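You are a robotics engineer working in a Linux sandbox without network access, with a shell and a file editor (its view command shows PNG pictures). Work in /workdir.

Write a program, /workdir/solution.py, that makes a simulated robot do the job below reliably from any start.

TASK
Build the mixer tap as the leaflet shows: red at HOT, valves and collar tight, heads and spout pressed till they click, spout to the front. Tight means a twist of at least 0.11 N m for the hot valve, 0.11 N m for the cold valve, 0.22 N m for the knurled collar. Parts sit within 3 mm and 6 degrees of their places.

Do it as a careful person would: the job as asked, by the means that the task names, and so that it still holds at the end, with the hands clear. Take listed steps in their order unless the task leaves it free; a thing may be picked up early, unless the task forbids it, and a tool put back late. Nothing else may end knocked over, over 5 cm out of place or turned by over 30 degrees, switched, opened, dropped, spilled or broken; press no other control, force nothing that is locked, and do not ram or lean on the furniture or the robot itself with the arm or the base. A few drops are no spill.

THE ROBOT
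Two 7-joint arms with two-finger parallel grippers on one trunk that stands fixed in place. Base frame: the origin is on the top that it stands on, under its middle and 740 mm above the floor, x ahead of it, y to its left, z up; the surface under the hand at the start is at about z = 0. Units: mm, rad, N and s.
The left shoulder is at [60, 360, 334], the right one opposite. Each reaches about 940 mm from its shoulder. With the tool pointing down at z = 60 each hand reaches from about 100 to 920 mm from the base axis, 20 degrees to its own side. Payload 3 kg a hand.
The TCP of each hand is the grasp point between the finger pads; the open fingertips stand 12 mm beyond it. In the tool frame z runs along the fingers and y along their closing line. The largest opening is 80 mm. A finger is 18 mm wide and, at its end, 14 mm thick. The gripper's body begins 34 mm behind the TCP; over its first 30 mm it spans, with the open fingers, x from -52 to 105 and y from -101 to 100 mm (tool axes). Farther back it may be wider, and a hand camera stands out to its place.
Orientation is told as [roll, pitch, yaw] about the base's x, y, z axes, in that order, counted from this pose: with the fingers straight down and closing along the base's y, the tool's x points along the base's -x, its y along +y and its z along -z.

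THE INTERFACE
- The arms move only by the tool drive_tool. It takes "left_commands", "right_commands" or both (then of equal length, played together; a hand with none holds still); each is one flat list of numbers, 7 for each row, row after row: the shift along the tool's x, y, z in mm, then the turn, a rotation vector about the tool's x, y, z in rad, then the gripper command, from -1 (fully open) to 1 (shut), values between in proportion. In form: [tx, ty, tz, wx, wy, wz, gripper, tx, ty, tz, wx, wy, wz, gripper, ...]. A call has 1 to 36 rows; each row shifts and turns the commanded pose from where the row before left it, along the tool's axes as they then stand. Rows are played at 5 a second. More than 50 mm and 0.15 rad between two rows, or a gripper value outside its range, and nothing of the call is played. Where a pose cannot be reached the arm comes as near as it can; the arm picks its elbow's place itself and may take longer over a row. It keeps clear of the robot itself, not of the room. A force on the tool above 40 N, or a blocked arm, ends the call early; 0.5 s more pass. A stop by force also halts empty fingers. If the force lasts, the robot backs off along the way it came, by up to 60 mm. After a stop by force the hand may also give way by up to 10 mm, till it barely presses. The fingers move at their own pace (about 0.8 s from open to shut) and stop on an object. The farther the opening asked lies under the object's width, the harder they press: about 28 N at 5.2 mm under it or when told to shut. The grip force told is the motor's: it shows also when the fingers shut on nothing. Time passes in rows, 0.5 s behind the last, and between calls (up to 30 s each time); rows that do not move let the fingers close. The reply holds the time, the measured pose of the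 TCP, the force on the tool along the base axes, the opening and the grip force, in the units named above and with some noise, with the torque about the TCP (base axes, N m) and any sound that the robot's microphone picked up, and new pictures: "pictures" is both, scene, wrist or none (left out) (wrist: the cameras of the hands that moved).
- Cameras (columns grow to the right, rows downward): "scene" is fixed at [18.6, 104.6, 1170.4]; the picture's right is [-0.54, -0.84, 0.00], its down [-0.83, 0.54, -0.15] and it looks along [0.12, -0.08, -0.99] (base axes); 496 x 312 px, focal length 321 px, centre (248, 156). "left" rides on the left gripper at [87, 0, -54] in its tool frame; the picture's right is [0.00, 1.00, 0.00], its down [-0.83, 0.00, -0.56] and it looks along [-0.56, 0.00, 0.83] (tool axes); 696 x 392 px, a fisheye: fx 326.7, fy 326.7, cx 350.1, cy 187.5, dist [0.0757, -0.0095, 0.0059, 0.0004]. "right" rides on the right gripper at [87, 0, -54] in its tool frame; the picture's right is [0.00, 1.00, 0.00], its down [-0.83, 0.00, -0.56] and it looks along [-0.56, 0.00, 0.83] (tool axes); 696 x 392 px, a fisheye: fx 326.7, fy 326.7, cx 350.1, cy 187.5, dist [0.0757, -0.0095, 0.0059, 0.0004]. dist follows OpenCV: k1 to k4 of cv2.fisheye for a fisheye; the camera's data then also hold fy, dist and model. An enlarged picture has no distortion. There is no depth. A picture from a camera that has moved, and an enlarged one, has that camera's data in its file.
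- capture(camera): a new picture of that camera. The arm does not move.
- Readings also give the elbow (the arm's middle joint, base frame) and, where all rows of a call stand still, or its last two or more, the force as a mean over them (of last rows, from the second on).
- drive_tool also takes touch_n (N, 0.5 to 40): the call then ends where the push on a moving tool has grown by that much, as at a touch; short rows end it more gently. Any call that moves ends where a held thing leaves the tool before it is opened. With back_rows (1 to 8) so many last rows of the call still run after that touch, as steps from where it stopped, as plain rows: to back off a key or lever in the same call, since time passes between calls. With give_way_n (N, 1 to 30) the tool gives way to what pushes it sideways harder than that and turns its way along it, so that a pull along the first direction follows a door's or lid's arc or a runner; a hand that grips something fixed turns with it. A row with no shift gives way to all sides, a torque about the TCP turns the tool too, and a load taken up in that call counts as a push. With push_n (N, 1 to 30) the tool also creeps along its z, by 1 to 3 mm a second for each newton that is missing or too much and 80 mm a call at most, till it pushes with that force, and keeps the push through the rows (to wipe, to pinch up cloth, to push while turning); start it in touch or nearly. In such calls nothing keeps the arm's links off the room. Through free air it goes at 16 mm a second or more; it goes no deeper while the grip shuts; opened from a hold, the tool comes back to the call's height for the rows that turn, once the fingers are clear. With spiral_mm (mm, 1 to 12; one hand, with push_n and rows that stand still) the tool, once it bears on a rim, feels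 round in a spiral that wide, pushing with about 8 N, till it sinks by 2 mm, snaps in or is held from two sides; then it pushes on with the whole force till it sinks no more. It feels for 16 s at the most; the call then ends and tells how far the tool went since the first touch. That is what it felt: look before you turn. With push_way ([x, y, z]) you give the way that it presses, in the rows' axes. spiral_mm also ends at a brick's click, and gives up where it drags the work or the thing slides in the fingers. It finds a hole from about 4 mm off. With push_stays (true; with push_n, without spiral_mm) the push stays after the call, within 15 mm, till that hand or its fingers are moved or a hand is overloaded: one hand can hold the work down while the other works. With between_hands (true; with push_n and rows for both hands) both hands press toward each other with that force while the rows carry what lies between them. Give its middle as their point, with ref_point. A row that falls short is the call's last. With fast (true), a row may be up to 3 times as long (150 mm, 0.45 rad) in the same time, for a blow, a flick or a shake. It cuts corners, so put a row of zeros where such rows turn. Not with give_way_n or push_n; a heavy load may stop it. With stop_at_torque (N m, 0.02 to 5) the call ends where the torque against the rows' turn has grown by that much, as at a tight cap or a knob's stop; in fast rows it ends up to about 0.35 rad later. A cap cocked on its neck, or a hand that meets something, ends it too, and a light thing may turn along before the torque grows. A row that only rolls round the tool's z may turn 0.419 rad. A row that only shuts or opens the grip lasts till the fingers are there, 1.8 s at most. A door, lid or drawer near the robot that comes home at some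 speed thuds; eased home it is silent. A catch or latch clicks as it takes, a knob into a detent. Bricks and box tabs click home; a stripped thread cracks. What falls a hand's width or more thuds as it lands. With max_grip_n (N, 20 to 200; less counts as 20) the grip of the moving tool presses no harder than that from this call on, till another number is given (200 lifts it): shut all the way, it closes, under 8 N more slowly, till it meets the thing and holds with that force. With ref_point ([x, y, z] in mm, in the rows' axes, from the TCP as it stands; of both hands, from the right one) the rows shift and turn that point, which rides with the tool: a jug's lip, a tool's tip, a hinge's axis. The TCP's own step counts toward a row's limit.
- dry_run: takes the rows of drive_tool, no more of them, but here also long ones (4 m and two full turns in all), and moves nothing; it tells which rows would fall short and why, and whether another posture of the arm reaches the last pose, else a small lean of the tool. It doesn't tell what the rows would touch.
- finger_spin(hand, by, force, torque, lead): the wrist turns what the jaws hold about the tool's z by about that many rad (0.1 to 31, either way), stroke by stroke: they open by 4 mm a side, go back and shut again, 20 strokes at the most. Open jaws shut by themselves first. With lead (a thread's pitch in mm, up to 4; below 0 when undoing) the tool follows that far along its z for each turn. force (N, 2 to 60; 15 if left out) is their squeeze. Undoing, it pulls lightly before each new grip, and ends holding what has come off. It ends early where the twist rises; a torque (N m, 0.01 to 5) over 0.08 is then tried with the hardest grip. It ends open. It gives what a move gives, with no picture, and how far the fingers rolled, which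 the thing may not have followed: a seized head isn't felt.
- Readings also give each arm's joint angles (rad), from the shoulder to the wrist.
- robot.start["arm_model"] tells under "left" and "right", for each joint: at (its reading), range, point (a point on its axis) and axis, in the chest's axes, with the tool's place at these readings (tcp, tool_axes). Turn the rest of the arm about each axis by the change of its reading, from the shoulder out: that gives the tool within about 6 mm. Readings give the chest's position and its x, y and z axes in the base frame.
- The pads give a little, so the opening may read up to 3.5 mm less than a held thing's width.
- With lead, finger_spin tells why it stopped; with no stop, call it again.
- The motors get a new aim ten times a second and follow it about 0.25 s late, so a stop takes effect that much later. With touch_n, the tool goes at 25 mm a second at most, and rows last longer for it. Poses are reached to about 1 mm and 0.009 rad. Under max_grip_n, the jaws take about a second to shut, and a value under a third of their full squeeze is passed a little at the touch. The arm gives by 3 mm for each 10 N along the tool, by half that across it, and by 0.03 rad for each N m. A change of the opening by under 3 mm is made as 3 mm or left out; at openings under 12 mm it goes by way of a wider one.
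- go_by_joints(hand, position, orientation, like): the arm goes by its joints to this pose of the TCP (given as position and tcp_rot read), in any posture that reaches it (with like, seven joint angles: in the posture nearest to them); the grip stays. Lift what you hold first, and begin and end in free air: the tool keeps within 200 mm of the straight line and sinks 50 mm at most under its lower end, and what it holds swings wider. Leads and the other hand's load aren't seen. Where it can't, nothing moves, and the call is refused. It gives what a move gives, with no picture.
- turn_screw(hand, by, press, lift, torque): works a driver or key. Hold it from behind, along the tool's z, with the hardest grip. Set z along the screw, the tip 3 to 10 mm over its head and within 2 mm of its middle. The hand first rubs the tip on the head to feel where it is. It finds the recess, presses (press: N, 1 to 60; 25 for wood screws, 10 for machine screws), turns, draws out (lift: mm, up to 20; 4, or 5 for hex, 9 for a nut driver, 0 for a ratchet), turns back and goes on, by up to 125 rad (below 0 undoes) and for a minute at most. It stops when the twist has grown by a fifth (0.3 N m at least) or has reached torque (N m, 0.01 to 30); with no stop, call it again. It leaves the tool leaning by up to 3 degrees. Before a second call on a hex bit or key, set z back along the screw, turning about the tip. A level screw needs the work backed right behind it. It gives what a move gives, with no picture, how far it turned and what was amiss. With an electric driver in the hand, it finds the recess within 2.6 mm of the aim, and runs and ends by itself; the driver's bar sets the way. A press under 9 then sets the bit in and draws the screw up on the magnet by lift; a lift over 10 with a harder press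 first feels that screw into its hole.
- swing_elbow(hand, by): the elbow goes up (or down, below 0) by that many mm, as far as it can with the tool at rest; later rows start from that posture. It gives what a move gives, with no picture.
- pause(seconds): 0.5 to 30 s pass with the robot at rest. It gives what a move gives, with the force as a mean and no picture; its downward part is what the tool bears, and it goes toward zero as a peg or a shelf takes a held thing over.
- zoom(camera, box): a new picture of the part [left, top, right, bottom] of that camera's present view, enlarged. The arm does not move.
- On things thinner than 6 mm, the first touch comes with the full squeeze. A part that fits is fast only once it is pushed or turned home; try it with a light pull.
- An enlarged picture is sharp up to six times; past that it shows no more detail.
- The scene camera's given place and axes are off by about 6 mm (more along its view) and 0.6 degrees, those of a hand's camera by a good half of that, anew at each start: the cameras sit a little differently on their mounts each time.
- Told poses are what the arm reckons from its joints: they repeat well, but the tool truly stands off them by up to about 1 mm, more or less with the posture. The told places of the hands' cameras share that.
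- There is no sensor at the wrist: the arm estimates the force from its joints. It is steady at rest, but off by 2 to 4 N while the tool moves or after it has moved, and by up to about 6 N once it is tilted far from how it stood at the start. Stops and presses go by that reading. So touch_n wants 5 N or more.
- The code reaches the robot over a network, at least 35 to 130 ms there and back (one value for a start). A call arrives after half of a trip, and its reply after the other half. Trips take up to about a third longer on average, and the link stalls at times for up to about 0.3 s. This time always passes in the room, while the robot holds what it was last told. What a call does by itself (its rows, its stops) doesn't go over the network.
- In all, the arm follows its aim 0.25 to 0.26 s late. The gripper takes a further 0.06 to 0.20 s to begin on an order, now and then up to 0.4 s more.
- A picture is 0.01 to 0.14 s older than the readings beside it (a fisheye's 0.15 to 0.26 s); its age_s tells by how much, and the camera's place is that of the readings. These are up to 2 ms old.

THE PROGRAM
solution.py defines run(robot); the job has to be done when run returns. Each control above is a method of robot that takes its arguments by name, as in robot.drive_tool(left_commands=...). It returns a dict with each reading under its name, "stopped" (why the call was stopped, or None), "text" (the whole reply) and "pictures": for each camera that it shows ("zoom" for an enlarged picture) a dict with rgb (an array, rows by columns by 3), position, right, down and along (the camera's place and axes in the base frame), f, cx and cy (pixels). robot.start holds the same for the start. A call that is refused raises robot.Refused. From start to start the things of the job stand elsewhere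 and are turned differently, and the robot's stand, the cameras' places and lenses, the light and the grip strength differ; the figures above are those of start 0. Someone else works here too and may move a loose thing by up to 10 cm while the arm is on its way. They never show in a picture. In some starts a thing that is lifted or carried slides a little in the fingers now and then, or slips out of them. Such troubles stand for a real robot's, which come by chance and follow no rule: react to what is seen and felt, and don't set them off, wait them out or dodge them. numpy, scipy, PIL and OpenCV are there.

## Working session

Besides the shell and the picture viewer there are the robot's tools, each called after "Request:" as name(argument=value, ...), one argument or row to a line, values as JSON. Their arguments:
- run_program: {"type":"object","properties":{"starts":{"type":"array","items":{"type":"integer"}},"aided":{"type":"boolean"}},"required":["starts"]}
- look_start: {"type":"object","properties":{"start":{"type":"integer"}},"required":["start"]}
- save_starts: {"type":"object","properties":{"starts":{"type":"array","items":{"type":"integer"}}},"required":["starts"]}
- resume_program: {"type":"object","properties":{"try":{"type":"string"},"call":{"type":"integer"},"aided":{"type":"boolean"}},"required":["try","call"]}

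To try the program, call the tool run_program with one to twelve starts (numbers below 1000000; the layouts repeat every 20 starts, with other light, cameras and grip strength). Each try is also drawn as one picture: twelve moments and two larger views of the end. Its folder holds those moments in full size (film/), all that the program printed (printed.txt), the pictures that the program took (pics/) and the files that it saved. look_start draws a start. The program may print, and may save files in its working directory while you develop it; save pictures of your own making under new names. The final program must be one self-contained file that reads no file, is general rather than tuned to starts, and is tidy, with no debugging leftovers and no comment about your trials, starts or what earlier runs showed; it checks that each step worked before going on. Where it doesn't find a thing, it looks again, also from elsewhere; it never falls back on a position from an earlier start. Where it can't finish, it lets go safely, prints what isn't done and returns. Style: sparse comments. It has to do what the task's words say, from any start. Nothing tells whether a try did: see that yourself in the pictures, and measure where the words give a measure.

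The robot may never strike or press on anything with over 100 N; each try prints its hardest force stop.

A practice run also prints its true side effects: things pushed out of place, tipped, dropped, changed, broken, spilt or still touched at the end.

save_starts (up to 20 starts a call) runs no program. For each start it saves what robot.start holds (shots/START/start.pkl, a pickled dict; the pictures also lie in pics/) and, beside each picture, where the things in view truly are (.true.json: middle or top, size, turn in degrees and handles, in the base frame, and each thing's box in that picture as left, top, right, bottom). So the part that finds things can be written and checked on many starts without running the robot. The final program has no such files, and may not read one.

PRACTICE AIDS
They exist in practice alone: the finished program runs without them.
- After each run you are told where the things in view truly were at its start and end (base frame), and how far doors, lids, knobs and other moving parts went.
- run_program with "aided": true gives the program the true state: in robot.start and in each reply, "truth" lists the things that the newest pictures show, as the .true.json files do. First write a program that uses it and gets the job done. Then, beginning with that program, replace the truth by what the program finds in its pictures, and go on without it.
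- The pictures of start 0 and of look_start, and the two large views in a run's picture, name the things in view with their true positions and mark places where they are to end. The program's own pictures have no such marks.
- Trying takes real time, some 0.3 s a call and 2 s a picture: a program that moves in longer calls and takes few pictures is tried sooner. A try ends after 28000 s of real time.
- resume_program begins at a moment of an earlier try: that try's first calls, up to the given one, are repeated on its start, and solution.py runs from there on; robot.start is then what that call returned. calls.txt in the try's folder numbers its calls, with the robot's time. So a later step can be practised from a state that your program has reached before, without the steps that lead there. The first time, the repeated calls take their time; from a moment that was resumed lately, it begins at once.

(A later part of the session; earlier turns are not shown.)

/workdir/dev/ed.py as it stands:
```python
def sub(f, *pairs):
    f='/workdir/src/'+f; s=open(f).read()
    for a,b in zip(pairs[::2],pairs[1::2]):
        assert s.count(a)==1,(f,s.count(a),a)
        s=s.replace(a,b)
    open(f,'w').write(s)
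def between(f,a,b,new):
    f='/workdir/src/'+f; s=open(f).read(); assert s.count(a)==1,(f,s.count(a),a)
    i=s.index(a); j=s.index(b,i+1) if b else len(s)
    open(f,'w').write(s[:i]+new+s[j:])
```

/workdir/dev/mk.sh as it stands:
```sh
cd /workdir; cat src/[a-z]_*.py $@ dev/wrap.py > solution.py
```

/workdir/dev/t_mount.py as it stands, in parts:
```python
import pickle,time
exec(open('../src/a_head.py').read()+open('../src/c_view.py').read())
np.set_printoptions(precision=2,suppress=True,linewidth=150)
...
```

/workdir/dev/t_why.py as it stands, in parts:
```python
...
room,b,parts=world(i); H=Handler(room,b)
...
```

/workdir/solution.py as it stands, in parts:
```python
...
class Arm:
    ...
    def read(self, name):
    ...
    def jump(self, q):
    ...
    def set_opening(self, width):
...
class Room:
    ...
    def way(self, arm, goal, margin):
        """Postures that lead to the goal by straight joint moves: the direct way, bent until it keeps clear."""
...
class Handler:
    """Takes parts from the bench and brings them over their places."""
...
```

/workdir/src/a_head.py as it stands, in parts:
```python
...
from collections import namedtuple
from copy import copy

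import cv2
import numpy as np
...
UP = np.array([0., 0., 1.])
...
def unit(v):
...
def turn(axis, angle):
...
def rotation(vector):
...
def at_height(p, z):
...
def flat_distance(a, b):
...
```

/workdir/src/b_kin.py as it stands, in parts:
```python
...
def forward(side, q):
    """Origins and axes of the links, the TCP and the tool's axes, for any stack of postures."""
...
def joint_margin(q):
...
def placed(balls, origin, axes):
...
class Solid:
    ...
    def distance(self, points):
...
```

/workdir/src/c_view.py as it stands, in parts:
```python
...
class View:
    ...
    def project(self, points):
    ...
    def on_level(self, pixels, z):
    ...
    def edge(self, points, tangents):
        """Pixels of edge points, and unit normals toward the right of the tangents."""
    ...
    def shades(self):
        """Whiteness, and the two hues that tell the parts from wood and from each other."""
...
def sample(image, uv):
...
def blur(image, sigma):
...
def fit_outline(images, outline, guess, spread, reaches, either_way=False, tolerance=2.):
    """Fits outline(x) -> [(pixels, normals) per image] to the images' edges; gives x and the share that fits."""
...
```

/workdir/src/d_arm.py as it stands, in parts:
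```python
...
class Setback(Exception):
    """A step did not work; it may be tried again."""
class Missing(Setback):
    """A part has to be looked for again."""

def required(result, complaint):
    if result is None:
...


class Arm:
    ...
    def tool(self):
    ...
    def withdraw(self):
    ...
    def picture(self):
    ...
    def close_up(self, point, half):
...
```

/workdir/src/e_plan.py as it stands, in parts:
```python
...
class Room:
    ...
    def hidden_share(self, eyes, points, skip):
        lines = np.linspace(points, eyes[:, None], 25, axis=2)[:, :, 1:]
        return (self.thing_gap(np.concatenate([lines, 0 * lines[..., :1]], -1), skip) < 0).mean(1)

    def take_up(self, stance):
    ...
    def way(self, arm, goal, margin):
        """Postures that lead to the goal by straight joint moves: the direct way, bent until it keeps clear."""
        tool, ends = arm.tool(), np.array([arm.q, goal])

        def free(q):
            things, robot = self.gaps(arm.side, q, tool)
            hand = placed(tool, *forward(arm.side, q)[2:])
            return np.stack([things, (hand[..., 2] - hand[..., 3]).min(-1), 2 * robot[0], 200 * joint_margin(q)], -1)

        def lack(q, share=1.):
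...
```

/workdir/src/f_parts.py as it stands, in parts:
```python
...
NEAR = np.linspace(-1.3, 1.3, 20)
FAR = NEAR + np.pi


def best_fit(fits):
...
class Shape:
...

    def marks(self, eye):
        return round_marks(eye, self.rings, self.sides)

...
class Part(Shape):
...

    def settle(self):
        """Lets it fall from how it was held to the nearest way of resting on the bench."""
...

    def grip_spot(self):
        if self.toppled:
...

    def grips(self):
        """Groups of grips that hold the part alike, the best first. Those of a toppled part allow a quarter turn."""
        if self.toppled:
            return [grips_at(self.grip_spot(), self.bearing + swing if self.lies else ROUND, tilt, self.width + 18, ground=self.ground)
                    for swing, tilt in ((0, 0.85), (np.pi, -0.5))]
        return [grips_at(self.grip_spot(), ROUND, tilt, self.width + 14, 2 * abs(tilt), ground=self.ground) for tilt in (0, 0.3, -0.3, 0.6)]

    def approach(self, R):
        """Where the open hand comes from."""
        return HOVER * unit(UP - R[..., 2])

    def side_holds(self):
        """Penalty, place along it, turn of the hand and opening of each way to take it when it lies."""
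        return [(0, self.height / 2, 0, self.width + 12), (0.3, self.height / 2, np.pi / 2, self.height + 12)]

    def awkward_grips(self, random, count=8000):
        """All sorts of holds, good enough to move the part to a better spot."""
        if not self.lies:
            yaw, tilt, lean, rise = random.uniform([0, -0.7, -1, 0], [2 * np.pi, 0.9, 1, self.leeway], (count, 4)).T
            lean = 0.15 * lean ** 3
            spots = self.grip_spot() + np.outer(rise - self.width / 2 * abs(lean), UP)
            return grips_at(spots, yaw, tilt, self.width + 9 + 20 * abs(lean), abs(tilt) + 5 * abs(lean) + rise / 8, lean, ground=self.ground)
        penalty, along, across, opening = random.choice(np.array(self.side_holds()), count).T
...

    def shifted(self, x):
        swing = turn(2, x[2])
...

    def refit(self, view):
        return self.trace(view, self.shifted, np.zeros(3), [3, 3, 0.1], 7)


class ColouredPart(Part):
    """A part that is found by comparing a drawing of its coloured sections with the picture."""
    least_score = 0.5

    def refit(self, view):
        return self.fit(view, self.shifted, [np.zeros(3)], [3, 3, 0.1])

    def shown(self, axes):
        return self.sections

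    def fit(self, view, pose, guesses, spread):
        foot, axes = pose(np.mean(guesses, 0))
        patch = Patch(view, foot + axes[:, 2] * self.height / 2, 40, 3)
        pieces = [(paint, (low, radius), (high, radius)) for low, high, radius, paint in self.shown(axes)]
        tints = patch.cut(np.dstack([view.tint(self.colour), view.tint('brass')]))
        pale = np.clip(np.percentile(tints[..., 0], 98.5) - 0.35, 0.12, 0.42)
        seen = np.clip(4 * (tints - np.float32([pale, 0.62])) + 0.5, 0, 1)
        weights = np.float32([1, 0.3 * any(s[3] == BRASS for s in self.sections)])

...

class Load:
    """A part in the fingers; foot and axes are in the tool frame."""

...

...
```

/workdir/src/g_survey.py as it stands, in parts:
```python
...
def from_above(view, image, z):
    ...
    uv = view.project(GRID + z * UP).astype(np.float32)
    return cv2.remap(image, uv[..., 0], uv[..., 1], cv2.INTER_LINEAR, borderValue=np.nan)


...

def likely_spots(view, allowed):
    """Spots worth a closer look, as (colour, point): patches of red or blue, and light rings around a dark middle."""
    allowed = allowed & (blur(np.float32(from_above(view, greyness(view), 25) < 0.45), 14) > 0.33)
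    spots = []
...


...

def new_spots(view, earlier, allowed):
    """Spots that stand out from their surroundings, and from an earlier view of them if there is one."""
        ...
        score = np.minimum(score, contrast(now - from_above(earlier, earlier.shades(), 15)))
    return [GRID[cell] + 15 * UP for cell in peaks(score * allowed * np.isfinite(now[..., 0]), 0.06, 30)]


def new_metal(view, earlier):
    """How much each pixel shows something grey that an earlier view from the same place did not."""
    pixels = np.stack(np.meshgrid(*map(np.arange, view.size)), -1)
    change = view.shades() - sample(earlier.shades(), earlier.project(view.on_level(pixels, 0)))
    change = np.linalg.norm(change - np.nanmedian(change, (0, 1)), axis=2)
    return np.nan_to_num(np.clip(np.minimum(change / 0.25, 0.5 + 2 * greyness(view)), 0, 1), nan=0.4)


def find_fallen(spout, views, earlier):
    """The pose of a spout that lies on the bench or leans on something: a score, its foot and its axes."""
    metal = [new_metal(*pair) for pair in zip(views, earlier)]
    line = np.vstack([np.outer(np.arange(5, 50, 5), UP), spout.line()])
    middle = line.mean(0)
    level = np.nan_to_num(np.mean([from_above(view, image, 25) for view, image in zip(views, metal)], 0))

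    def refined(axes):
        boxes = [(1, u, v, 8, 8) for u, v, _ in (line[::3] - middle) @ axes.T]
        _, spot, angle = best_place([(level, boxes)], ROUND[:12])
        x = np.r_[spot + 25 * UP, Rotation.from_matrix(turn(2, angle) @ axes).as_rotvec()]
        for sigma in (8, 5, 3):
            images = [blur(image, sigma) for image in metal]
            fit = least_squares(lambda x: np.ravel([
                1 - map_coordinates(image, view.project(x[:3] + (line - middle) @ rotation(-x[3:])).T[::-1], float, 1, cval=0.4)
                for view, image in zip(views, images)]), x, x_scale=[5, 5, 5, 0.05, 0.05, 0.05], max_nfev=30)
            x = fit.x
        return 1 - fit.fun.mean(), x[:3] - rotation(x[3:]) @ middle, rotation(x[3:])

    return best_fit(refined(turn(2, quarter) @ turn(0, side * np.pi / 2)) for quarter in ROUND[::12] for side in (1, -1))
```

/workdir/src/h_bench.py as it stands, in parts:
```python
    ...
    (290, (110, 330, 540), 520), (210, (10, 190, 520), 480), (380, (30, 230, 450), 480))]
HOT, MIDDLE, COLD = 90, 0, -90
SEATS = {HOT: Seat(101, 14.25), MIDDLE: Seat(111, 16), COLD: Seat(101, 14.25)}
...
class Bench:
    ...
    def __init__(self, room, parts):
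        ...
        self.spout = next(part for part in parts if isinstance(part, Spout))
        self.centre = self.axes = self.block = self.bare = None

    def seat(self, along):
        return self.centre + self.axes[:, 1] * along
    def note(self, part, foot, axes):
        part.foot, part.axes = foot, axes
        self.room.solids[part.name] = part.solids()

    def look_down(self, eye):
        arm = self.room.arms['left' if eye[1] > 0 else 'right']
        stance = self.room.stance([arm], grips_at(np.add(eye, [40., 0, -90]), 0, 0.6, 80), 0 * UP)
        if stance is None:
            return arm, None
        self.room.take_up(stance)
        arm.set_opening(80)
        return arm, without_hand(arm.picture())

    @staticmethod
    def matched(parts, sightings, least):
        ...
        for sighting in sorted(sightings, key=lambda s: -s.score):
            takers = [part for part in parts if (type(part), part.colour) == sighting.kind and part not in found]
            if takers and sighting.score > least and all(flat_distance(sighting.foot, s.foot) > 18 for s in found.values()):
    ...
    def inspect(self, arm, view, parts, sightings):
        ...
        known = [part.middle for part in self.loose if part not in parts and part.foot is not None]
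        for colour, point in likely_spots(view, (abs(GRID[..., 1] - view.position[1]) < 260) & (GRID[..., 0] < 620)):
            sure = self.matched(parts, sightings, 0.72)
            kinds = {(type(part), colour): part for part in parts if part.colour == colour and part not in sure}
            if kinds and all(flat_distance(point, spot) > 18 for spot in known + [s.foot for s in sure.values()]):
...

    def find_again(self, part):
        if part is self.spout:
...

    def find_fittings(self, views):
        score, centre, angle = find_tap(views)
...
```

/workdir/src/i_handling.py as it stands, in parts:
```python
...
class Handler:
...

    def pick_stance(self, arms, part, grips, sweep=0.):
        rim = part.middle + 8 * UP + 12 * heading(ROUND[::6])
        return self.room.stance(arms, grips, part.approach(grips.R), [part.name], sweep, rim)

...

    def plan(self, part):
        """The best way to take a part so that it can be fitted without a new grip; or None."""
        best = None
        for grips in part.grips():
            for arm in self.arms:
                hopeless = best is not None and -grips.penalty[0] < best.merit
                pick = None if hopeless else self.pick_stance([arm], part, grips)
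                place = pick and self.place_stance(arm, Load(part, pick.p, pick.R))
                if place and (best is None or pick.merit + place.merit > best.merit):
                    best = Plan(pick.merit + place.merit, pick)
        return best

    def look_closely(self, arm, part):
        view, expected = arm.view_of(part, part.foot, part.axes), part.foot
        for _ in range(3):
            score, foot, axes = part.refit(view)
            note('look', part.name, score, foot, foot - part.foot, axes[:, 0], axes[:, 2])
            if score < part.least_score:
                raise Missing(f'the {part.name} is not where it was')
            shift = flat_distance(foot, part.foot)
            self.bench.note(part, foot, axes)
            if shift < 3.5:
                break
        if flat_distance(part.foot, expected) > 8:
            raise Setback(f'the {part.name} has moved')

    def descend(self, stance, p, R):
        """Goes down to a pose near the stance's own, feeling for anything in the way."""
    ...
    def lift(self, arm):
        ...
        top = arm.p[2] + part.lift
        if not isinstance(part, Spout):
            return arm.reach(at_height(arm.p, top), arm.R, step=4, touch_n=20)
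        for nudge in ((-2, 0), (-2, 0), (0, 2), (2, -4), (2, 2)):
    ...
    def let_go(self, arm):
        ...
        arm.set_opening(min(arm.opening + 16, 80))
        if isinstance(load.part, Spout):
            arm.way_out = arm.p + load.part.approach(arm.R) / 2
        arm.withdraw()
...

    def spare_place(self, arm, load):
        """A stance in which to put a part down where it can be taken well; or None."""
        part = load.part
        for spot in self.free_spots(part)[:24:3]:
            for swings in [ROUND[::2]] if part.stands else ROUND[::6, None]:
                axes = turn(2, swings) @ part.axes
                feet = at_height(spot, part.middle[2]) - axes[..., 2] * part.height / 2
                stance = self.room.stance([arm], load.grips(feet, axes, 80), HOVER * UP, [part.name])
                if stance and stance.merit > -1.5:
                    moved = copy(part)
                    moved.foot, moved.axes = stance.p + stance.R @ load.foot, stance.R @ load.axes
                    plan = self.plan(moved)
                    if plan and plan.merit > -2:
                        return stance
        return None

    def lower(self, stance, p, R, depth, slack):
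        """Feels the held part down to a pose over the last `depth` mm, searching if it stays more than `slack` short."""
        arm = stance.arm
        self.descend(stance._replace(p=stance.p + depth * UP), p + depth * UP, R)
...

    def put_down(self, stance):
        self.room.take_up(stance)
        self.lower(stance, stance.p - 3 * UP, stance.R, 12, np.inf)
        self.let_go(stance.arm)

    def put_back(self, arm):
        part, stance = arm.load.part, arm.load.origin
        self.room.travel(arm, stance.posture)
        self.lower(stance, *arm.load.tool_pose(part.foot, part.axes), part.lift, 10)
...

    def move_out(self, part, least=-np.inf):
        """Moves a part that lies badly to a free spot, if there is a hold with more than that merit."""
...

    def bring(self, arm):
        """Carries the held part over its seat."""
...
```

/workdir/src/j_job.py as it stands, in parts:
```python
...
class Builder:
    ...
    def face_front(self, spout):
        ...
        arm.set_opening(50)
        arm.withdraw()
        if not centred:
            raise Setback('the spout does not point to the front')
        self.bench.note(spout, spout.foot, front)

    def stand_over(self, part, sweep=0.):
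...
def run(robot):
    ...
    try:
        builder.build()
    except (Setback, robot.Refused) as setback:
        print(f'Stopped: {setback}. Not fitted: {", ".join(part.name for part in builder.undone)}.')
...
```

View /workdir/tmp/a.png

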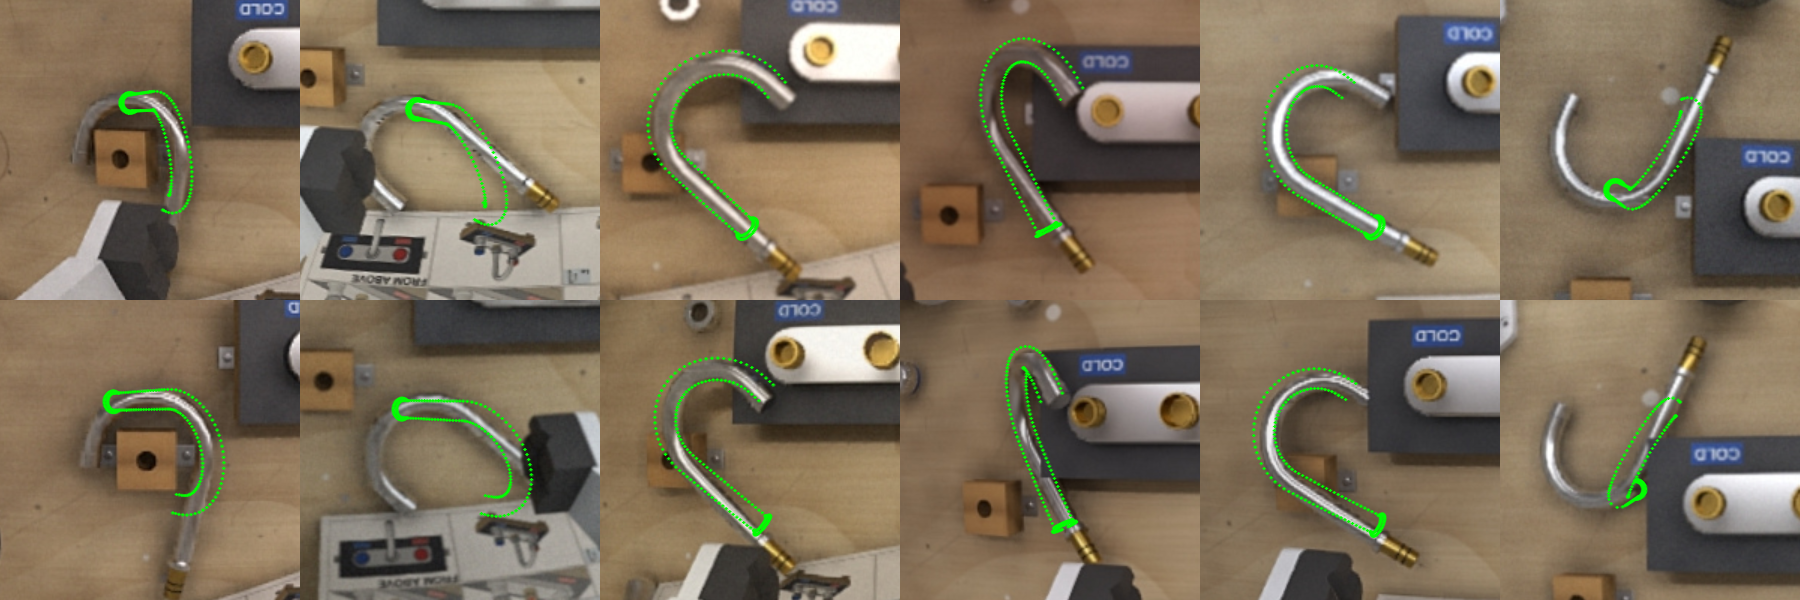

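```bash
cd /workdir/dev && python - <<'E'
from ed import *
between('g_survey.py','def new_metal',None,'''def new_metal(view, earlier):
    """How much each pixel shows something grey that an earlier view from the same place did not."""
    pixels = np.stack(np.meshgrid(*map(np.arange, view.size)), -1)
    change = view.shades() - sample(earlier.shades(), earlier.project(view.on_level(pixels, 0)))
    change = np.linalg.norm(change - np.nanmedian(change, (0, 1)), axis=2)
    return np.nan_to_num(np.clip(np.minimum(change / 0.25, 2 * greyness(view) - 0.2), 0, 1), nan=0.3)


def find_fallen(spout, views, earlier):
    """The pose of a spout that lies on the bench or leans on something: a score, its foot and its axes."""
    metal = [new_metal(*pair) for pair in zip(views, earlier)]
    level = np.nan_to_num(np.mean([from_above(view, image, 25) for view, image in zip(views, metal)], 0))
    middle = spout.line().mean(0)
    line, spread = np.vstack([spout.line(), [0, 0, 0]]) - middle, np.array([5, 5, 5, 0.05, 0.05, 0.05])

    def misses(x, images):
        points = x[:3] + line @ rotation(-x[3:])
        seen = [map_coordinates(image, view.project(points).T[::-1], float, 1, cval=0.3) for view, image in zip(views, images)]
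        return np.r_[1 - np.ravel(seen), (points[:, 2].min() - 10) / 5]

    def roughly(axes):
        _, spot, angle = best_place([(level, [(1, u, v, 8, 8) for u, v, _ in line[::3] @ axes.T])], ROUND[:12])
        x = np.r_[spot + 15 * UP, Rotation.from_matrix(turn(2, angle) @ axes).as_rotvec()]
        for sigma in (8, 5, 3):
            x = least_squares(misses, x, x_scale=spread, max_nfev=30, args=([blur(image, sigma) for image in metal],)).x
        return x

    def outline(x):
        return [view.edge(x[:3] + (m[0] - middle) @ rotation(-x[3:]), m[1] @ rotation(-x[3:])) for view, m in zip(views, marks)]

    x = min((roughly(turn(2, quarter) @ turn(0, side * np.pi / 2)) for quarter in ROUND[::12] for side in (1, -1)),
            key=lambda x: np.linalg.norm(misses(x, metal)))
    marks = [spout.marks((view.position - x[:3]) @ rotation(x[3:]) + middle) for view in views]
    x, _ = fit_outline([np.nan_to_num(view.shades()) for view in views], outline, x, spread, (4, 3, 2.5), True)
    return 1 - misses(x, metal)[:-1].mean(), x[:3] - rotation(x[3:]) @ middle, rotation(x[3:])
''')
E
python t_fall.py
```

```text
10 0.88 [ 419.76 -358.56   14.01] [ 0.01  1.   -0.08] [([317.0, -350.0, 115.0], 2)] 9.0
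16 0.85 [498.6   -6.81  22.42] [-0.02  1.   -0.04] [([492.0, -9.0, 13.0], 91)] 8.3
17 0.98 [324.32 -96.26  60.92] [ 0.23 -0.97  0.06] [([322.0, -98.0, 59.0], 90)] 6.4
2 0.84 [ 304.75 -128.83   24.1 ] [ 0.08 -0.99 -0.06] [([317.0, -250.0, 115.0], 2)] 8.2
4 0.86 [348.18 -90.01  29.49] [-0.32 -0.94  0.12] [([348.0, -88.0, 31.0], 87)] 7.8
7 0.91 [ 165.82 -129.39   23.14] [ 0.03 -1.   -0.08] [([317.0, -150.0, 115.0], 2)] 7.8
```

View /workdir/tmp/a.png

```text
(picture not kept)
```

```bash
cd /workdir/dev && python - <<'E'
from ed import *
between('g_survey.py','def find_fallen',None,'''def find_fallen(spout, views, earlier):
    """The pose of a spout that lies on the bench or leans on something: a score, its foot and its axes."""
    metal = [new_metal(*pair) for pair in zip(views, earlier)]
    level = np.nan_to_num(np.mean([from_above(view, image, 20) for view, image in zip(views, metal)], 0))
    line = spout.line()

    def pose(x):
        axes = turn(2, x[2]) @ turn(0, x[3]) @ turn(2, x[4])
        return at_height(x[:3] - axes @ line.mean(0), 11 - min((line @ axes[2]).min(), 2)), axes

    def misses(x, images):
        foot, axes = pose(x)
        return 1 - np.ravel([map_coordinates(image, view.project(foot + line @ axes.T).T[::-1], float, 1, cval=0.3)
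                             for view, image in zip(views, images)])

    def refined(x, spread):
        for sigma in (6, 4, 2.5):
            images = [blur(image, sigma) for image in metal]
            x = x + spread * least_squares(lambda d: np.r_[misses(x + spread * d, images), d / 20], np.zeros(5), max_nfev=20).x
        foot, axes = pose(x)
        marks = [spout.marks((view.position - foot) @ axes) for view in views]

        def outline(x):
            foot, axes = pose(x)
            return [view.edge(foot + points @ axes.T, tangents @ axes.T) for view, (points, tangents, _) in zip(views, marks)]

        x, share = fit_outline([np.nan_to_num(view.shades()) for view in views], outline, x, spread, (4, 3, 2.5), True)
        return (1 - misses(x, metal).mean() + share) / 2, *pose(x)

    fits = []
    for side in (np.pi / 2, -np.pi / 2):
        _, spot, angle = best_place([(level, [(1, u, v, 8, 8) for u, v, _ in (line[::3] - line.mean(0)) @ turn(0, -side)])], ROUND)
        fits += [refined(np.r_[spot[:2], angle, side, lean], np.array([5, 5, 0.05, give, give]))
                 for lean, give in ((0, 1e-4), (0.25, 0.05), (-0.25, 0.05), (0.8, 0.05), (-0.8, 0.05))]
    return max(fits, key=lambda fit: fit[0] + 0.04 * (abs(fit[2][2, 1]) > 0.9999))
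''')
E
python t_fall.py
```

```text
10 0.69 [ 411.05 -357.65   11.  ] [ 0.  1. -0.] [([317.0, -350.0, 115.0], 2)] 6.3
16 0.61 [499.77 -14.83  11.  ] [ 0. -1.  0.] [([492.0, -9.0, 13.0], 91)] 6.8
17 0.76 [320.51 -96.04  37.83] [ 0.01 -0.97  0.25] [([322.0, -98.0, 59.0], 90)] 6.3
2 0.72 [ 309.26 -142.48   61.87] [ 0.55 -0.78 -0.3 ] [([317.0, -250.0, 115.0], 2)] 6.5
4 0.69 [348.6  -88.13  24.88] [-0.27 -0.92  0.29] [([348.0, -88.0, 31.0], 87)] 6.7
7 0.7 [ 166.28 -129.27   23.58] [ 0.06 -0.99 -0.11] [([317.0, -150.0, 115.0], 2)] 6.2
```

View /workdir/tmp/a.png

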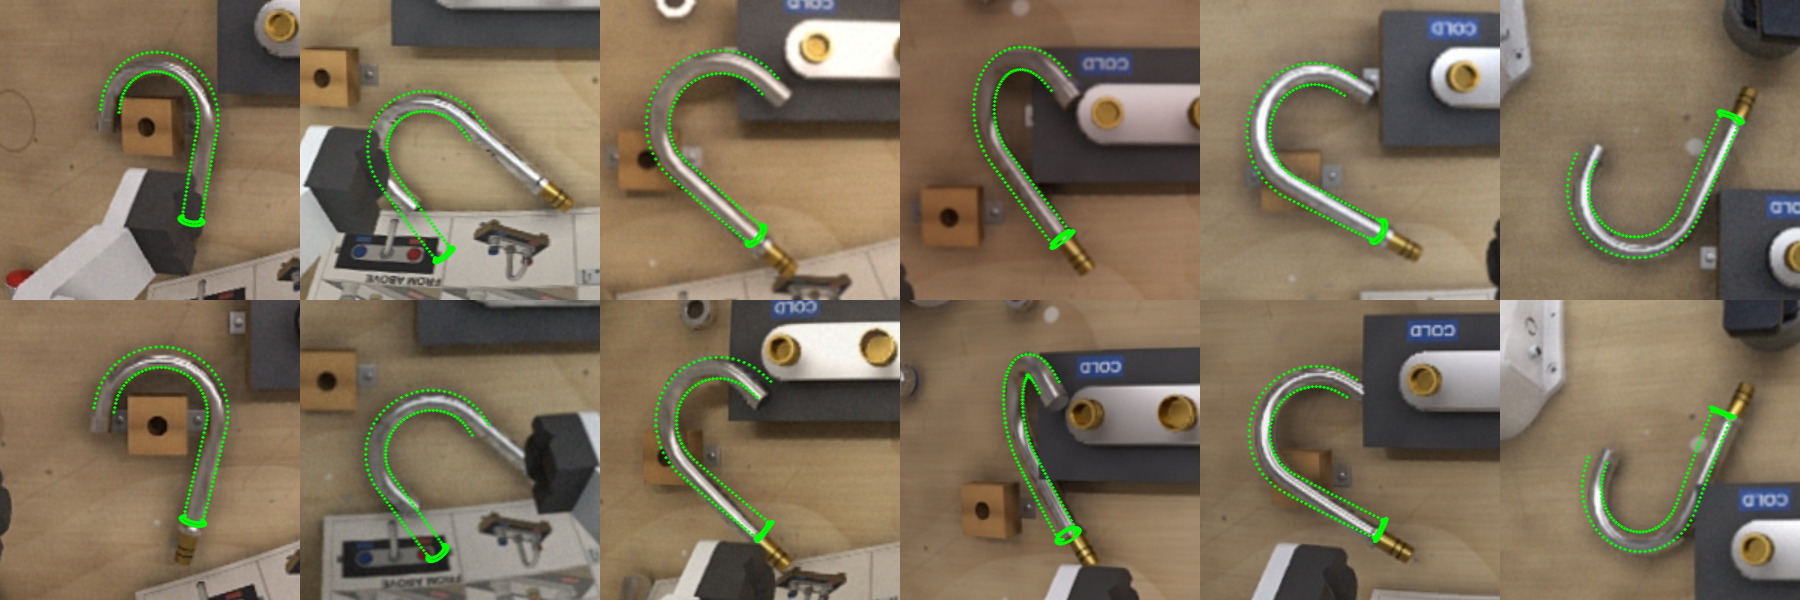

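```bash
cd /workdir/dev && python - <<'E'
from ed import *
between('g_survey.py','def new_metal',None,'''def new_metal(view, earlier):
    """How much each pixel shows chrome, and brass, that an earlier view from the same place did not."""
    pixels = np.stack(np.meshgrid(*map(np.arange, view.size)), -1)
    change = view.shades() - sample(earlier.shades(), earlier.project(view.on_level(pixels, 0)))
    change = np.linalg.norm(change - np.nanmedian(change, (0, 1)), axis=2, keepdims=True)
    metal = np.dstack([2 * greyness(view) - 0.2, -2 * greyness(view) - 0.4])
    return np.nan_to_num(np.clip(np.minimum(change / 0.25, metal), 0, 1), nan=0.3)


def find_fallen(spout, views, earlier):
    """The rough pose of a spout that lies on the bench or leans on something: a score, its foot and its axes."""
    metal = [new_metal(*pair) for pair in zip(views, earlier)]
    level = np.nan_to_num(np.mean([from_above(view, image[..., 0], 20) for view, image in zip(views, metal)], 0))
    middle = spout.line().mean(0)
    line = np.vstack([np.outer(np.arange(4, 24, 2), UP), spout.line()]) - middle
    brass = np.arange(len(line)) < 10

    def misses(x, images):
        points = x[:3] + line @ rotation(-x[3:])
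        seen = [map_coordinates(image, [*view.project(points).T[::-1], brass], float, 1, cval=0.3) for view, image in zip(views, images)]
        return np.r_[1 - np.ravel(seen), (points[:, 2].min() - 11) / 20]

    def refined(spot, axes):
        x = np.r_[at_height(spot, 11 - (line @ axes[2]).min()), Rotation.from_matrix(axes).as_rotvec()]
        for sigma in (6, 4, 2.5):
            x = least_squares(misses, x, x_scale=SPOUT_PLAY, max_nfev=20, args=([blur(image, sigma) for image in metal],)).x
        return 1 - abs(misses(x, metal)).mean(), x[:3] - rotation(x[3:]) @ middle, rotation(x[3:])

    fits = []
    for side in turn(0, [np.pi / 2, -np.pi / 2]):
        _, spot, angle = best_place([(level, [(1, u, v, 8, 8) for u, v, _ in line[10::3] @ side.T])], ROUND)
        fits += [refined(spot, turn(2, angle) @ side @ turn(2, lean)) for lean in (0, 0.8, -0.8)]
    return best_fit(fits)
''')
sub('f_parts.py','''FAR = NEAR + np.pi
''','''FAR = NEAR + np.pi
SPOUT_PLAY = np.array([5, 5, 5, 0.05, 0.05, 0.05])
''')
between('f_parts.py','''    def grips(self):
        holds = [grips_at(self.grip_height''','''    def marks(self, eye):
        centres''','''    def grips(self):
        if self.stands:
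            ways = [(np.pi + swing, 0.7, penalty) for swing, penalty in ((1.05, 0), (-1.05, 0), (0.6, 0.4), (-0.6, 0.4), (0, 0.9))]
        else:
            ways = [(side * swing, tilt, swing - 1.5) for swing in (np.pi / 2, 2.1) for tilt in (-0.9, 1.15, 1.4) for side in (1, -1)]
        holds = [grips_at(self.grip_height * UP, yaw, tilt, 44, penalty) for yaw, tilt, penalty in ways]
        return [hold._replace(p=self.foot + (hold.p - 5 * self.lies * hold.R[..., 2]) @ self.axes.T, R=self.axes @ hold.R) for hold in holds]

    def awkward_grips(self, random, count=8000):
        line = self.foot + self.line() @ self.axes.T
        along = unit(np.gradient(line, axis=0))
        i, tilt = random.integers(8, 36, size=count), random.uniform(-0.4, 0.7, count)
        yaw = np.arctan2(along[i, 1], along[i, 0]) + np.pi * random.integers(2, size=count)
        return grips_at(line[i], yaw, tilt, 40, abs(i - 19) / 15 + abs(tilt) + 3 * abs(along[i, 2]))

    def approach(self, R):
        return R[..., 2] * [-170, -170, -60] if self.stands else super().approach(R)

    def rest_axes(self, axes):
        return turn(2, np.arctan2(axes[1, 0], axes[0, 0])) @ turn(0, np.copysign(np.pi / 2, axes[2, 1]))

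''')
between('f_parts.py','''    def refit(self, view):
        def pose(x):
            return self.foot + at_height(x, 0), rotation''','class Load','''    def refit(self, view):
        def pose(x):
            return self.foot + at_height(x, 0), rotation(x[2:]) @ self.axes

        if self.stands:
            return self.trace(view, pose, np.zeros(5), [3, 3, 0.005, 0.005, 0.01], 8)
        return self.fit_views([view], SPOUT_PLAY / 2)

    def fit_views(self, views, spread):
        def pose(x):
            return self.middle + x[:3] + rotation(x[3:]) @ (self.foot - self.middle), rotation(x[3:]) @ self.axes

        def outline(x):
            foot, axes = pose(x)
            return [view.edge(foot + points @ axes.T, tangents @ axes.T) for view, (points, tangents, _) in zip(views, marks)]

        marks = [self.marks((view.position - self.foot) @ self.axes) for view in views]
        x, share = fit_outline([np.nan_to_num(view.shades()) for view in views], outline, np.zeros(6), spread, (8, 6, 4, 3), True)
        return share, *pose(x)


''')
between('f_parts.py','''    def settle(self):''','''    def grip_spot''','''    def rest_axes(self, axes):
        """The way of resting on the bench that is nearest to these axes."""
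        if abs(axes[2, 2]) > 0.8:
            return turn(1, 0 if axes[2, 2] > 0 else np.pi)
        return turn(2, np.arctan2(axes[1, 2], axes[0, 2])) @ turn(1, np.pi / 2)

    def settled(self, foot, axes):
        rest = self.rest_axes(axes)
        return self.foot_at(at_height(foot + axes[:, 2] * self.height / 2, 0), rest), rest

''')
# bench
sub('h_bench.py','''HOT, MIDDLE, COLD = 90''','''FAR_OUTLOOKS = [(500, y, 520) for y in (-500, -300, 0, 300, 500)]
HOT, MIDDLE, COLD = 90''',
'''        self.centre = self.axes = self.block = self.bare = None
''','''        self.centre = self.axes = self.block = self.bare = None
        self.first_views = {}
''',
'''        part.foot, part.axes = foot, axes
        self.room.solids[part.name] = part.solids()
''','''        part.foot, part.axes = foot, axes
        part.ground = 0. if part is self.spout else self.ground_under(part.middle)
        self.room.solids[part.name] = part.solids()

    def ground_under(self, point):
        tops = [box.half[2] for box in self.room.solids.get('deck', [])[:2] if box.distance(at_height(point, 0)) < 0]
        return max([top for top in tops if top < point[2]], default=0.)
''',
'''        return arm, without_hand(arm.picture())
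''','''        view = without_hand(arm.picture())
        self.first_views.setdefault(tuple(eye), view)
        return arm, view
''',
'(type(part), part.colour) == sighting.kind','part.kind == sighting.kind',
'{(type(part), colour): part for','{part.kind: part for',
'''likely_spots(view, (abs(GRID[..., 1] - view.position[1]) < 260) & (GRID[..., 0] < 620))''','likely_spots(view)')
sub('g_survey.py','def likely_spots(view, allowed):','def likely_spots(view):',
'''allowed = allowed & (blur(np.float32(from_above(view, greyness(view), 25) < 0.45), 14) > 0.33)''',
'''wood = blur(np.float32(from_above(view, greyness(view), 25) < 0.45), 14) > 0.33
    allowed = wood & (abs(GRID[..., 1] - view.position[1]) < 260) & (GRID[..., 0] < 620)''',
'def new_spots(view, earlier, allowed):','def new_spots(view, earlier):',
'''    return [GRID[cell] + 15 * UP for cell in peaks(score * allowed * np.isfinite(now[..., 0]), 0.06, 30)]''',
'''    allowed = np.isfinite(now[..., 0]) & (abs(GRID[..., 1] - view.position[1]) < 260)
    return [GRID[cell] + 15 * UP for cell in peaks(score * allowed, 0.06, 30)]''',
'cv2.INTER_LINEAR, borderValue=np.nan)','cv2.INTER_LINEAR, borderValue=(np.nan,) * 3)')
between('h_bench.py','''    def find_again(self, part):''','''    def find_fittings''','''    def find_spout_again(self, eyes):
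        views = [required(self.look_down(eye)[1], 'no view of the bench') for eye in eyes]
        score, foot, axes = find_fallen(self.spout, views, [self.first_views[eye] for eye in eyes])
        note('fallen', score, foot, axes[2])
        if score < 0.62 or axes[2, 2] > 0.9:
            return self.find_spout(views)
        self.note(self.spout, foot, axes)
        over = at_height(foot + axes @ self.spout.line().mean(0), 330)
        views = [self.look_down(over + [-30, y, 0])[1] for y in (-130, 0, 130)]
        if any(views):
            share, foot, axes = self.spout.fit_views(list(filter(None, views)), SPOUT_PLAY)
            note('closer', share, foot, axes[2])
        flat = abs(axes[2, 1]) > 0.993 and foot[2] < 25
        return self.note(self.spout, *(self.spout.settled(foot, axes) if flat else (foot, axes)))

    def recognise(self, part, view, point):
        """How well an enlarged picture of a point shows the part, in any pose: a score, its foot and its axes."""
        pixel = view.project(point)
        ground = next(z for z in (PLATE_TOP, DECK_TOP, 0.) if self.ground_under(view.on_level(pixel, z + 12)) == z)
        trials = {other.kind: copy(other) for other in self.loose if other is not self.spout}
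        for trial in trials.values():
            trial.ground = ground
        own = trials.pop(part.kind)
        score, foot, axes = own.locate(view, view.on_level(pixel, ground + 15))
        rivals = [trial.locate(view, view.on_level(pixel, ground + 15)) for trial in trials.values() if score > 0.45]
        note('seen', point, score, foot, axes[:, 2], [round(float(r[0]), 2) for r in rivals])
        return (0. if any(rival[0] > score and rival[2][2, 2] > 0.8 for rival in rivals) else score), foot, axes

    def find_again(self, part):
        """Looks for a part that fell or was moved, first near to where it was last known."""
        last = self.centre if part.foot is None else part.foot
        eyes = sorted(sum(OUTLOOKS, FAR_OUTLOOKS), key=lambda eye: flat_distance(eye, last) + 300 * (eye not in OUTLOOKS[0]))
        if part is self.spout:
            return self.find_spout_again([eye for eye in eyes if eye in OUTLOOKS[0]][:3])
        best = 0., None, None
        for count, eye in enumerate(eyes):
            arm, view = self.look_down(eye)
            spots = [] if view is None else new_spots(view, self.first_views[eye]) + [
                point for colour, point in likely_spots(view) if colour == part.colour and count > 1]
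            spots = [spot for spot in spots if not self.room.hidden_share(view.position[None], spot[None], ['deck']).any()]
            for spot in sorted(spots, key=lambda spot: flat_distance(spot, last))[:10]:
                if best[0] < 0.7:
                    best = best_fit([best, self.recognise(part, arm.close_up(spot, 50), spot)])
            if best[0] > (0.7 if count < 2 else 0.53):
                return self.note(part, *best[1:])
        raise Lost(f'the {part.name} was not found')

''')
sub('f_parts.py','''    def shifted(self, x):''','''    def locate(self, view, point):
        """Like identify, for a part that may have toppled."""
        if self.on_side is None:
            return self.identify(view, view.project(point))
        score, foot, axes = self.match(view, point)
        if axes[2, 2] > 0.8:
            return self.identify(view, view.project(foot + (self.height - 2) * UP))
        return score, foot, axes

    def shifted(self, x):''')
sub('d_arm.py','''def required(''','''class Lost(Exception):
    """A part is nowhere to be seen."""


def required(''')
sub('e_plan.py','''        lines = np.linspace(points, eyes[:, None], 25, axis=2)[:, :, 1:]
''','''        lines = points[:, None] + (eyes[:, None] - points)[:, :, None] * np.linspace(0, 1, 30)[:, None] ** 2
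''',
'''            return np.stack([things, (hand[..., 2] - hand[..., 3]).min(-1), 2 * robot[0], 200 * joint_margin(q)], -1)
''','''            return np.stack([things, (hand[..., 2] - hand[..., 3]).min(-1), 2 * robot[0], 200 * joint_margin(q), poise(p, R)], -1)

        def poise(p, R):
            """A load is carried level, low and without detours."""
            if arm.load is None:
                return np.full(p.shape[:-1], 100.)
            tilt = np.linalg.norm(R[..., None, 2, :] - end_axes[:, 2], axis=-1).sum(-1) - np.linalg.norm(end_axes[0, 2] - end_axes[1, 2])
            detour = np.linalg.norm(p[..., None, :] - end_points, axis=-1).sum(-1) - np.linalg.norm(end_points[0] - end_points[1])
            return 70 / (1 + 1.3 * tilt + detour / 120)
''','''            hand = placed(tool, *forward(arm.side, q)[2:])
''','''            _, _, p, R = forward(arm.side, q)
            hand = placed(tool, p, R)
''','''        tool, ends = arm.tool(), np.array([arm.q, goal])
''','''        tool, ends = arm.tool(), np.array([arm.q, goal])
        _, _, end_points, end_axes = forward(arm.side, ends)
''')
# handler
between('i_handling.py','''    def plan(self, part):''','''    def descend(''','''    def plan(self, part):
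        """The best way to take a part so that it can be fitted, or turned up, without a new grip; or None."""
        best = None
        for grips in part.grips():
            for arm in self.arms:
                hopeless = best is not None and -grips.penalty[0] < best.merit
                pick = None if hopeless else self.pick_stance([arm], part, grips)
                place = pick and (pick._replace(merit=0.) if part.toppled else self.place_stance(arm, Load(part, pick.p, pick.R)))
                if place and (best is None or pick.merit + place.merit > best.merit):
                    best = Plan(pick.merit + place.merit, pick)
        return best

    def look_closely(self, arm, part):
        view, expected = arm.view_of(part, part.foot, part.axes), copy(part)
        for _ in range(3):
            score, foot, axes = part.match(view, part.middle) if part.toppled else part.refit(view)
            note('look', part.name, score, foot, foot - part.foot, axes[:, 0], axes[:, 2])
            if score < (0.45 if part.toppled else part.least_score):
                raise Missing(f'the {part.name} is not where it was')
            shift = flat_distance(foot, part.foot)
            self.bench.note(part, foot, axes)
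            if shift < 3.5:
                break
        if flat_distance(part.middle, expected.middle) > 8 or np.linalg.norm(part.axes - expected.axes) > 0.6:
            raise Setback(f'the {part.name} has moved')

''')
sub('i_handling.py','''        arm.withdraw()
        self.check_hold(arm)
        return arm
''','''        arm.withdraw()
        if not part.toppled:
            self.check_hold(arm)
        return arm
''','''        if not isinstance(part, Spout):
            return arm.reach''','''        if not (isinstance(part, Spout) and part.stands):
            return arm.reach''',
'''        if isinstance(load.part, Spout):
            arm.way_out''','''        if isinstance(load.part, Spout) and load.part.stands:
            arm.way_out''',
'''    def pick_stance(self, arms, part, grips, sweep=0.):''','''    def pick_stance(self, arms, part, grips):''','[part.name], sweep, rim)','[part.name], watched=rim)')
between('i_handling.py','''    def spare_place(''','''    def lower(''','''    def spare_place(self, arm, load):
        """A stance in which to put a part down where it can be taken well; or None. A toppled one gets a quarter turn."""
        part = load.part
        hand = part.axes @ load.axes.T
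        turns = np.copysign([1.57, 1.35], -hand[2, 0]) if part.toppled else [0.]
        poses = [part.rest_axes(part.axes)] if isinstance(part, Spout) else hand @ turn(1, turns) @ load.axes
        for spot, pose in product(self.free_spots(part)[:24:3], poses):
            for swings in [ROUND[::2]] if pose[2, 2] > 0.8 else ROUND[::6, None]:
                axes = turn(2, swings) @ pose
                stance = self.room.stance([arm], load.grips(part.foot_at(spot, axes), axes, 80), HOVER * UP, [part.name])
                if stance and stance.merit > -1.5:
                    moved = copy(part)
                    moved.foot, moved.axes, moved.ground = *part.settled(stance.p + stance.R @ load.foot, stance.R @ load.axes), 0.
                    plan = self.room.thing_gap(placed(part.balls(), moved.foot, moved.axes), [part.name]) > 15 and self.plan(moved)
                    if plan and plan.merit > -2.2:
                        return stance
        return None

''')
sub('a_head.py','from copy import copy\n','from copy import copy\nfrom itertools import product\n')
between('i_handling.py','''    def put_down(self, stance):''','''    def put_back(''','''    def put_down(self, stance):
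        part = stance.arm.load.part
        self.room.take_up(stance)
        self.lower(stance, stance.p - 2 * UP, stance.R, 14, np.inf)
        self.let_go(stance.arm)
        self.bench.note(part, *part.settled(part.foot, part.axes))

''')
between('i_handling.py','''    def move_out(self''','''    def bring(''','''    def move_out(self, part, pick):
        """Puts the part down at a free spot, if this hold allows it."""
        note('move_out', part.name, pick.merit)
        if not self.spare_place(pick.arm, Load(part, pick.p, pick.R)):
            self.room.failed.append(pick)
            return
        arm = self.take(part, pick)
        self.put_down(required(self.spare_place(arm, arm.load), f'no free spot for the {part.name}'))

    def fetch(self, part):
        """Takes a part, after setting it on its foot or moving it out of a corner if need be."""
        for _ in range(5):
            plan = self.plan(part)
            note('=====', part.name, plan and plan.merit)
            merit = plan.merit if plan else -np.inf
            cornered = merit < -2.5 and not (isinstance(part, Spout) and part.stands)
            pick = cornered and self.pick_stance(self.arms, part, part.awkward_grips(self.room.random))
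            if pick and pick.merit > merit + 1.5:
                self.move_out(part, pick)
            elif plan and part.toppled:
                self.move_out(part, plan.pick)
            elif plan:
                return self.take(part, plan.pick)
        raise Setback(f'no hand can get at the {part.name}')

''')
sub('j_job.py','''        builder.build()
    except (Setback, robot.Refused) as setback:''','''        builder.build()
    except (Setback, Lost, robot.Refused) as setback:''')
E
python t_fall.py; python t_plan.py 0 8 6; sed -n 1,30p t_why.py
```

```text
10 0.93 [ 413.86 -357.24   16.65] [ 0.06  1.   -0.01] [([317.0, -350.0, 115.0], 2)] 5.0
16 0.82 [494.78  -9.84  12.41] [-0.  1.  0.] [([492.0, -9.0, 13.0], 91)] 4.4
17 0.95 [323.7  -95.62  53.73] [ 0.18 -0.97  0.17] [([322.0, -98.0, 59.0], 90)] 5.0
2 0.87 [ 308.05 -138.77   53.76] [ 0.57 -0.81 -0.11] [([317.0, -250.0, 115.0], 2)] 4.4
4 0.94 [344.25 -86.15  30.79] [-0.38 -0.92  0.06] [([348.0, -88.0, 31.0], 87)] 5.0
7 1.0 [ 169.68 -125.25   14.84] [-0.03 -1.    0.03] [([317.0, -150.0, 115.0], 2)] 4.7
0
    32
    s
    knurled collar [193.   6.] None relay NONE early NONE
8
    39
    s
    cold valve [306. -29.] None relay NONE
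    knurled collar [ 185. -334.] None relay NONE early NONE
6
    23
    s
    shroud 1 [210. 319.] -2.2 relay r-1.6 t-0.40 l0.00 z39 gap6
from fake import *
i=int(sys.argv[1]); word=sys.argv[2]; zs=eval(sys.argv[3])
room,b,parts=world(i); H=Handler(room,b)
for part in parts:
    if word in part.name: break
    if len(sys.argv)<5: b.note(part,b.seat(part.seat)+part.home*UP,turn(2,np.pi))
print(part.foot,{k:v[0].centre.round() for k,v in room.solids.items() if flat_distance(v[0].centre,part.foot)<160})
for z in zs:
    yaw,tilt,lean=room.random.uniform([0,-.7,-1],[2*np.pi,.9,1],(20000,3)).T; lean=.15*lean**3
    G=grips_at(at_height(part.foot,z),yaw,tilt,part.width+7,0,lean)
    hands=np.concatenate([placed(hand_balls(G.opening),G.p+s*part.approach(G.R),G.R) for s in (0,.15,.4,.7,1)],-2)
    things,robot=room.thing_gap(hands,[part.name]),solid_gap(hands,MAST+PLINTHS+COLUMNS)-2
    g=np.minimum(things,robot); seen=[]
    for k in np.argsort(-g)[:3000]:
        if all(abs(wrap(yaw[k]-y))>.5 for y in seen) and len(seen)<3:
            seen.append(yaw[k]); why=min(((float(solid_gap(hands[k],v)),n) for n,v in room.solids.items() if n!=part.name))
            print(z,'yaw %.2f tilt %.2f lean %.2f things %.1f robot %.1f'%(yaw[k],tilt[k],lean[k],things[k],robot[k]),why[1],[(lambda c:c and round(c[0],1))(room.chain(s,[G.p[k]+part.approach(G.R[k]),G.p[k]],G.R[k],hand_balls(50)[-2:],[part.name])) for s in OTHER])
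```

```bash
cd /workdir && cat > tmp/exp2.py <<'E'


_bring = Handler.bring; _dropped = set()
def _dropping_bring(self, arm):
    part = arm.load.part
    rng = np.random.default_rng(int(abs(arm.p).sum() * 100))
    if part.name in _dropped or rng.random() < {Valve: .7, Shroud: .4, Head: .4}.get(type(part), 0): return _bring(self, arm)
    _dropped.add(part.name)
    stance = required(self.place_stance(arm, arm.load), 'x')
    path = [arm.q] + (self.room.way(arm, stance.posture, 40) or self.room.way(arm, stance.posture, 25) or [arm.q])
    qs = np.vstack([np.linspace(a, b, int(abs(a - b).max() / .3) + 2)[1:] for a, b in zip(path, path[1:])])
    for q in qs[:int(len(qs) * rng.uniform(.15, .6)) + 1]: arm.jump(q)
    if not isinstance(part, (Spout, Valve)):
        st = self.room.stance([arm], grips_at(at_height(arm.p, max(arm.p[2], 120)), ROUND[::2], rng.choice([-0.7, 0.9, 1.3]), 80), 0 * UP)
        if st: self.room.take_up(st)
    part.foot = arm.p + arm.R @ arm.load.foot; arm.load = None; arm.set_opening(80); arm.rest(2)
    raise Missing(f'TEST DROP {part.name} at {part.foot.round()}')
Handler.bring = _dropping_bring
E
sh dev/mk.sh tmp/exp2.py && python -c "import ast;ast.parse(open('solution.py').read())" && python -m pyflakes solution.py 2>/dev/null | head; cat dev/sm.py
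```

```text
import re,sys,glob
for d in sorted(sum((glob.glob(f'/workdir/runs/{a}*/') for a in sys.argv[1:]),[]),key=lambda d:(d.split('_')[0],int(d.split('start')[1][:-1]))):
    try: L=open(d+'log.txt').read().split('\n')
    except FileNotFoundError: continue
    done=[l for l in L if '# DONE' in l]; n='0'
    print(d.split('/')[-2],'done',len(done),[l[5:] for l in L if '# cpu' in l],'refusals',sum('REFUSED' in l for l in L),'spirals',sum('spiral_mm' in l for l in L), 'spout yaw',[re.findall(r'\], (-?[\d.]+), ',l) for l in done if 'spout' in l])
    for l in L:
        if re.match(r'\d+ ',l): n=l.split()[0]
        if re.search('SETBACK|>>|move_out|drag',l) and l.startswith(' '): print('   ',n,l.strip()[:170])
        elif 'heard' in l and not re.search('push_down.*heard: snap$',l): print('   ',l[:40],l[l.index('heard'):][:80])
        elif re.search('above 40|blocked|left the|leaves|slid',l): print('   ',l[:40],l[l.index(' q [')+48:][:200])
```

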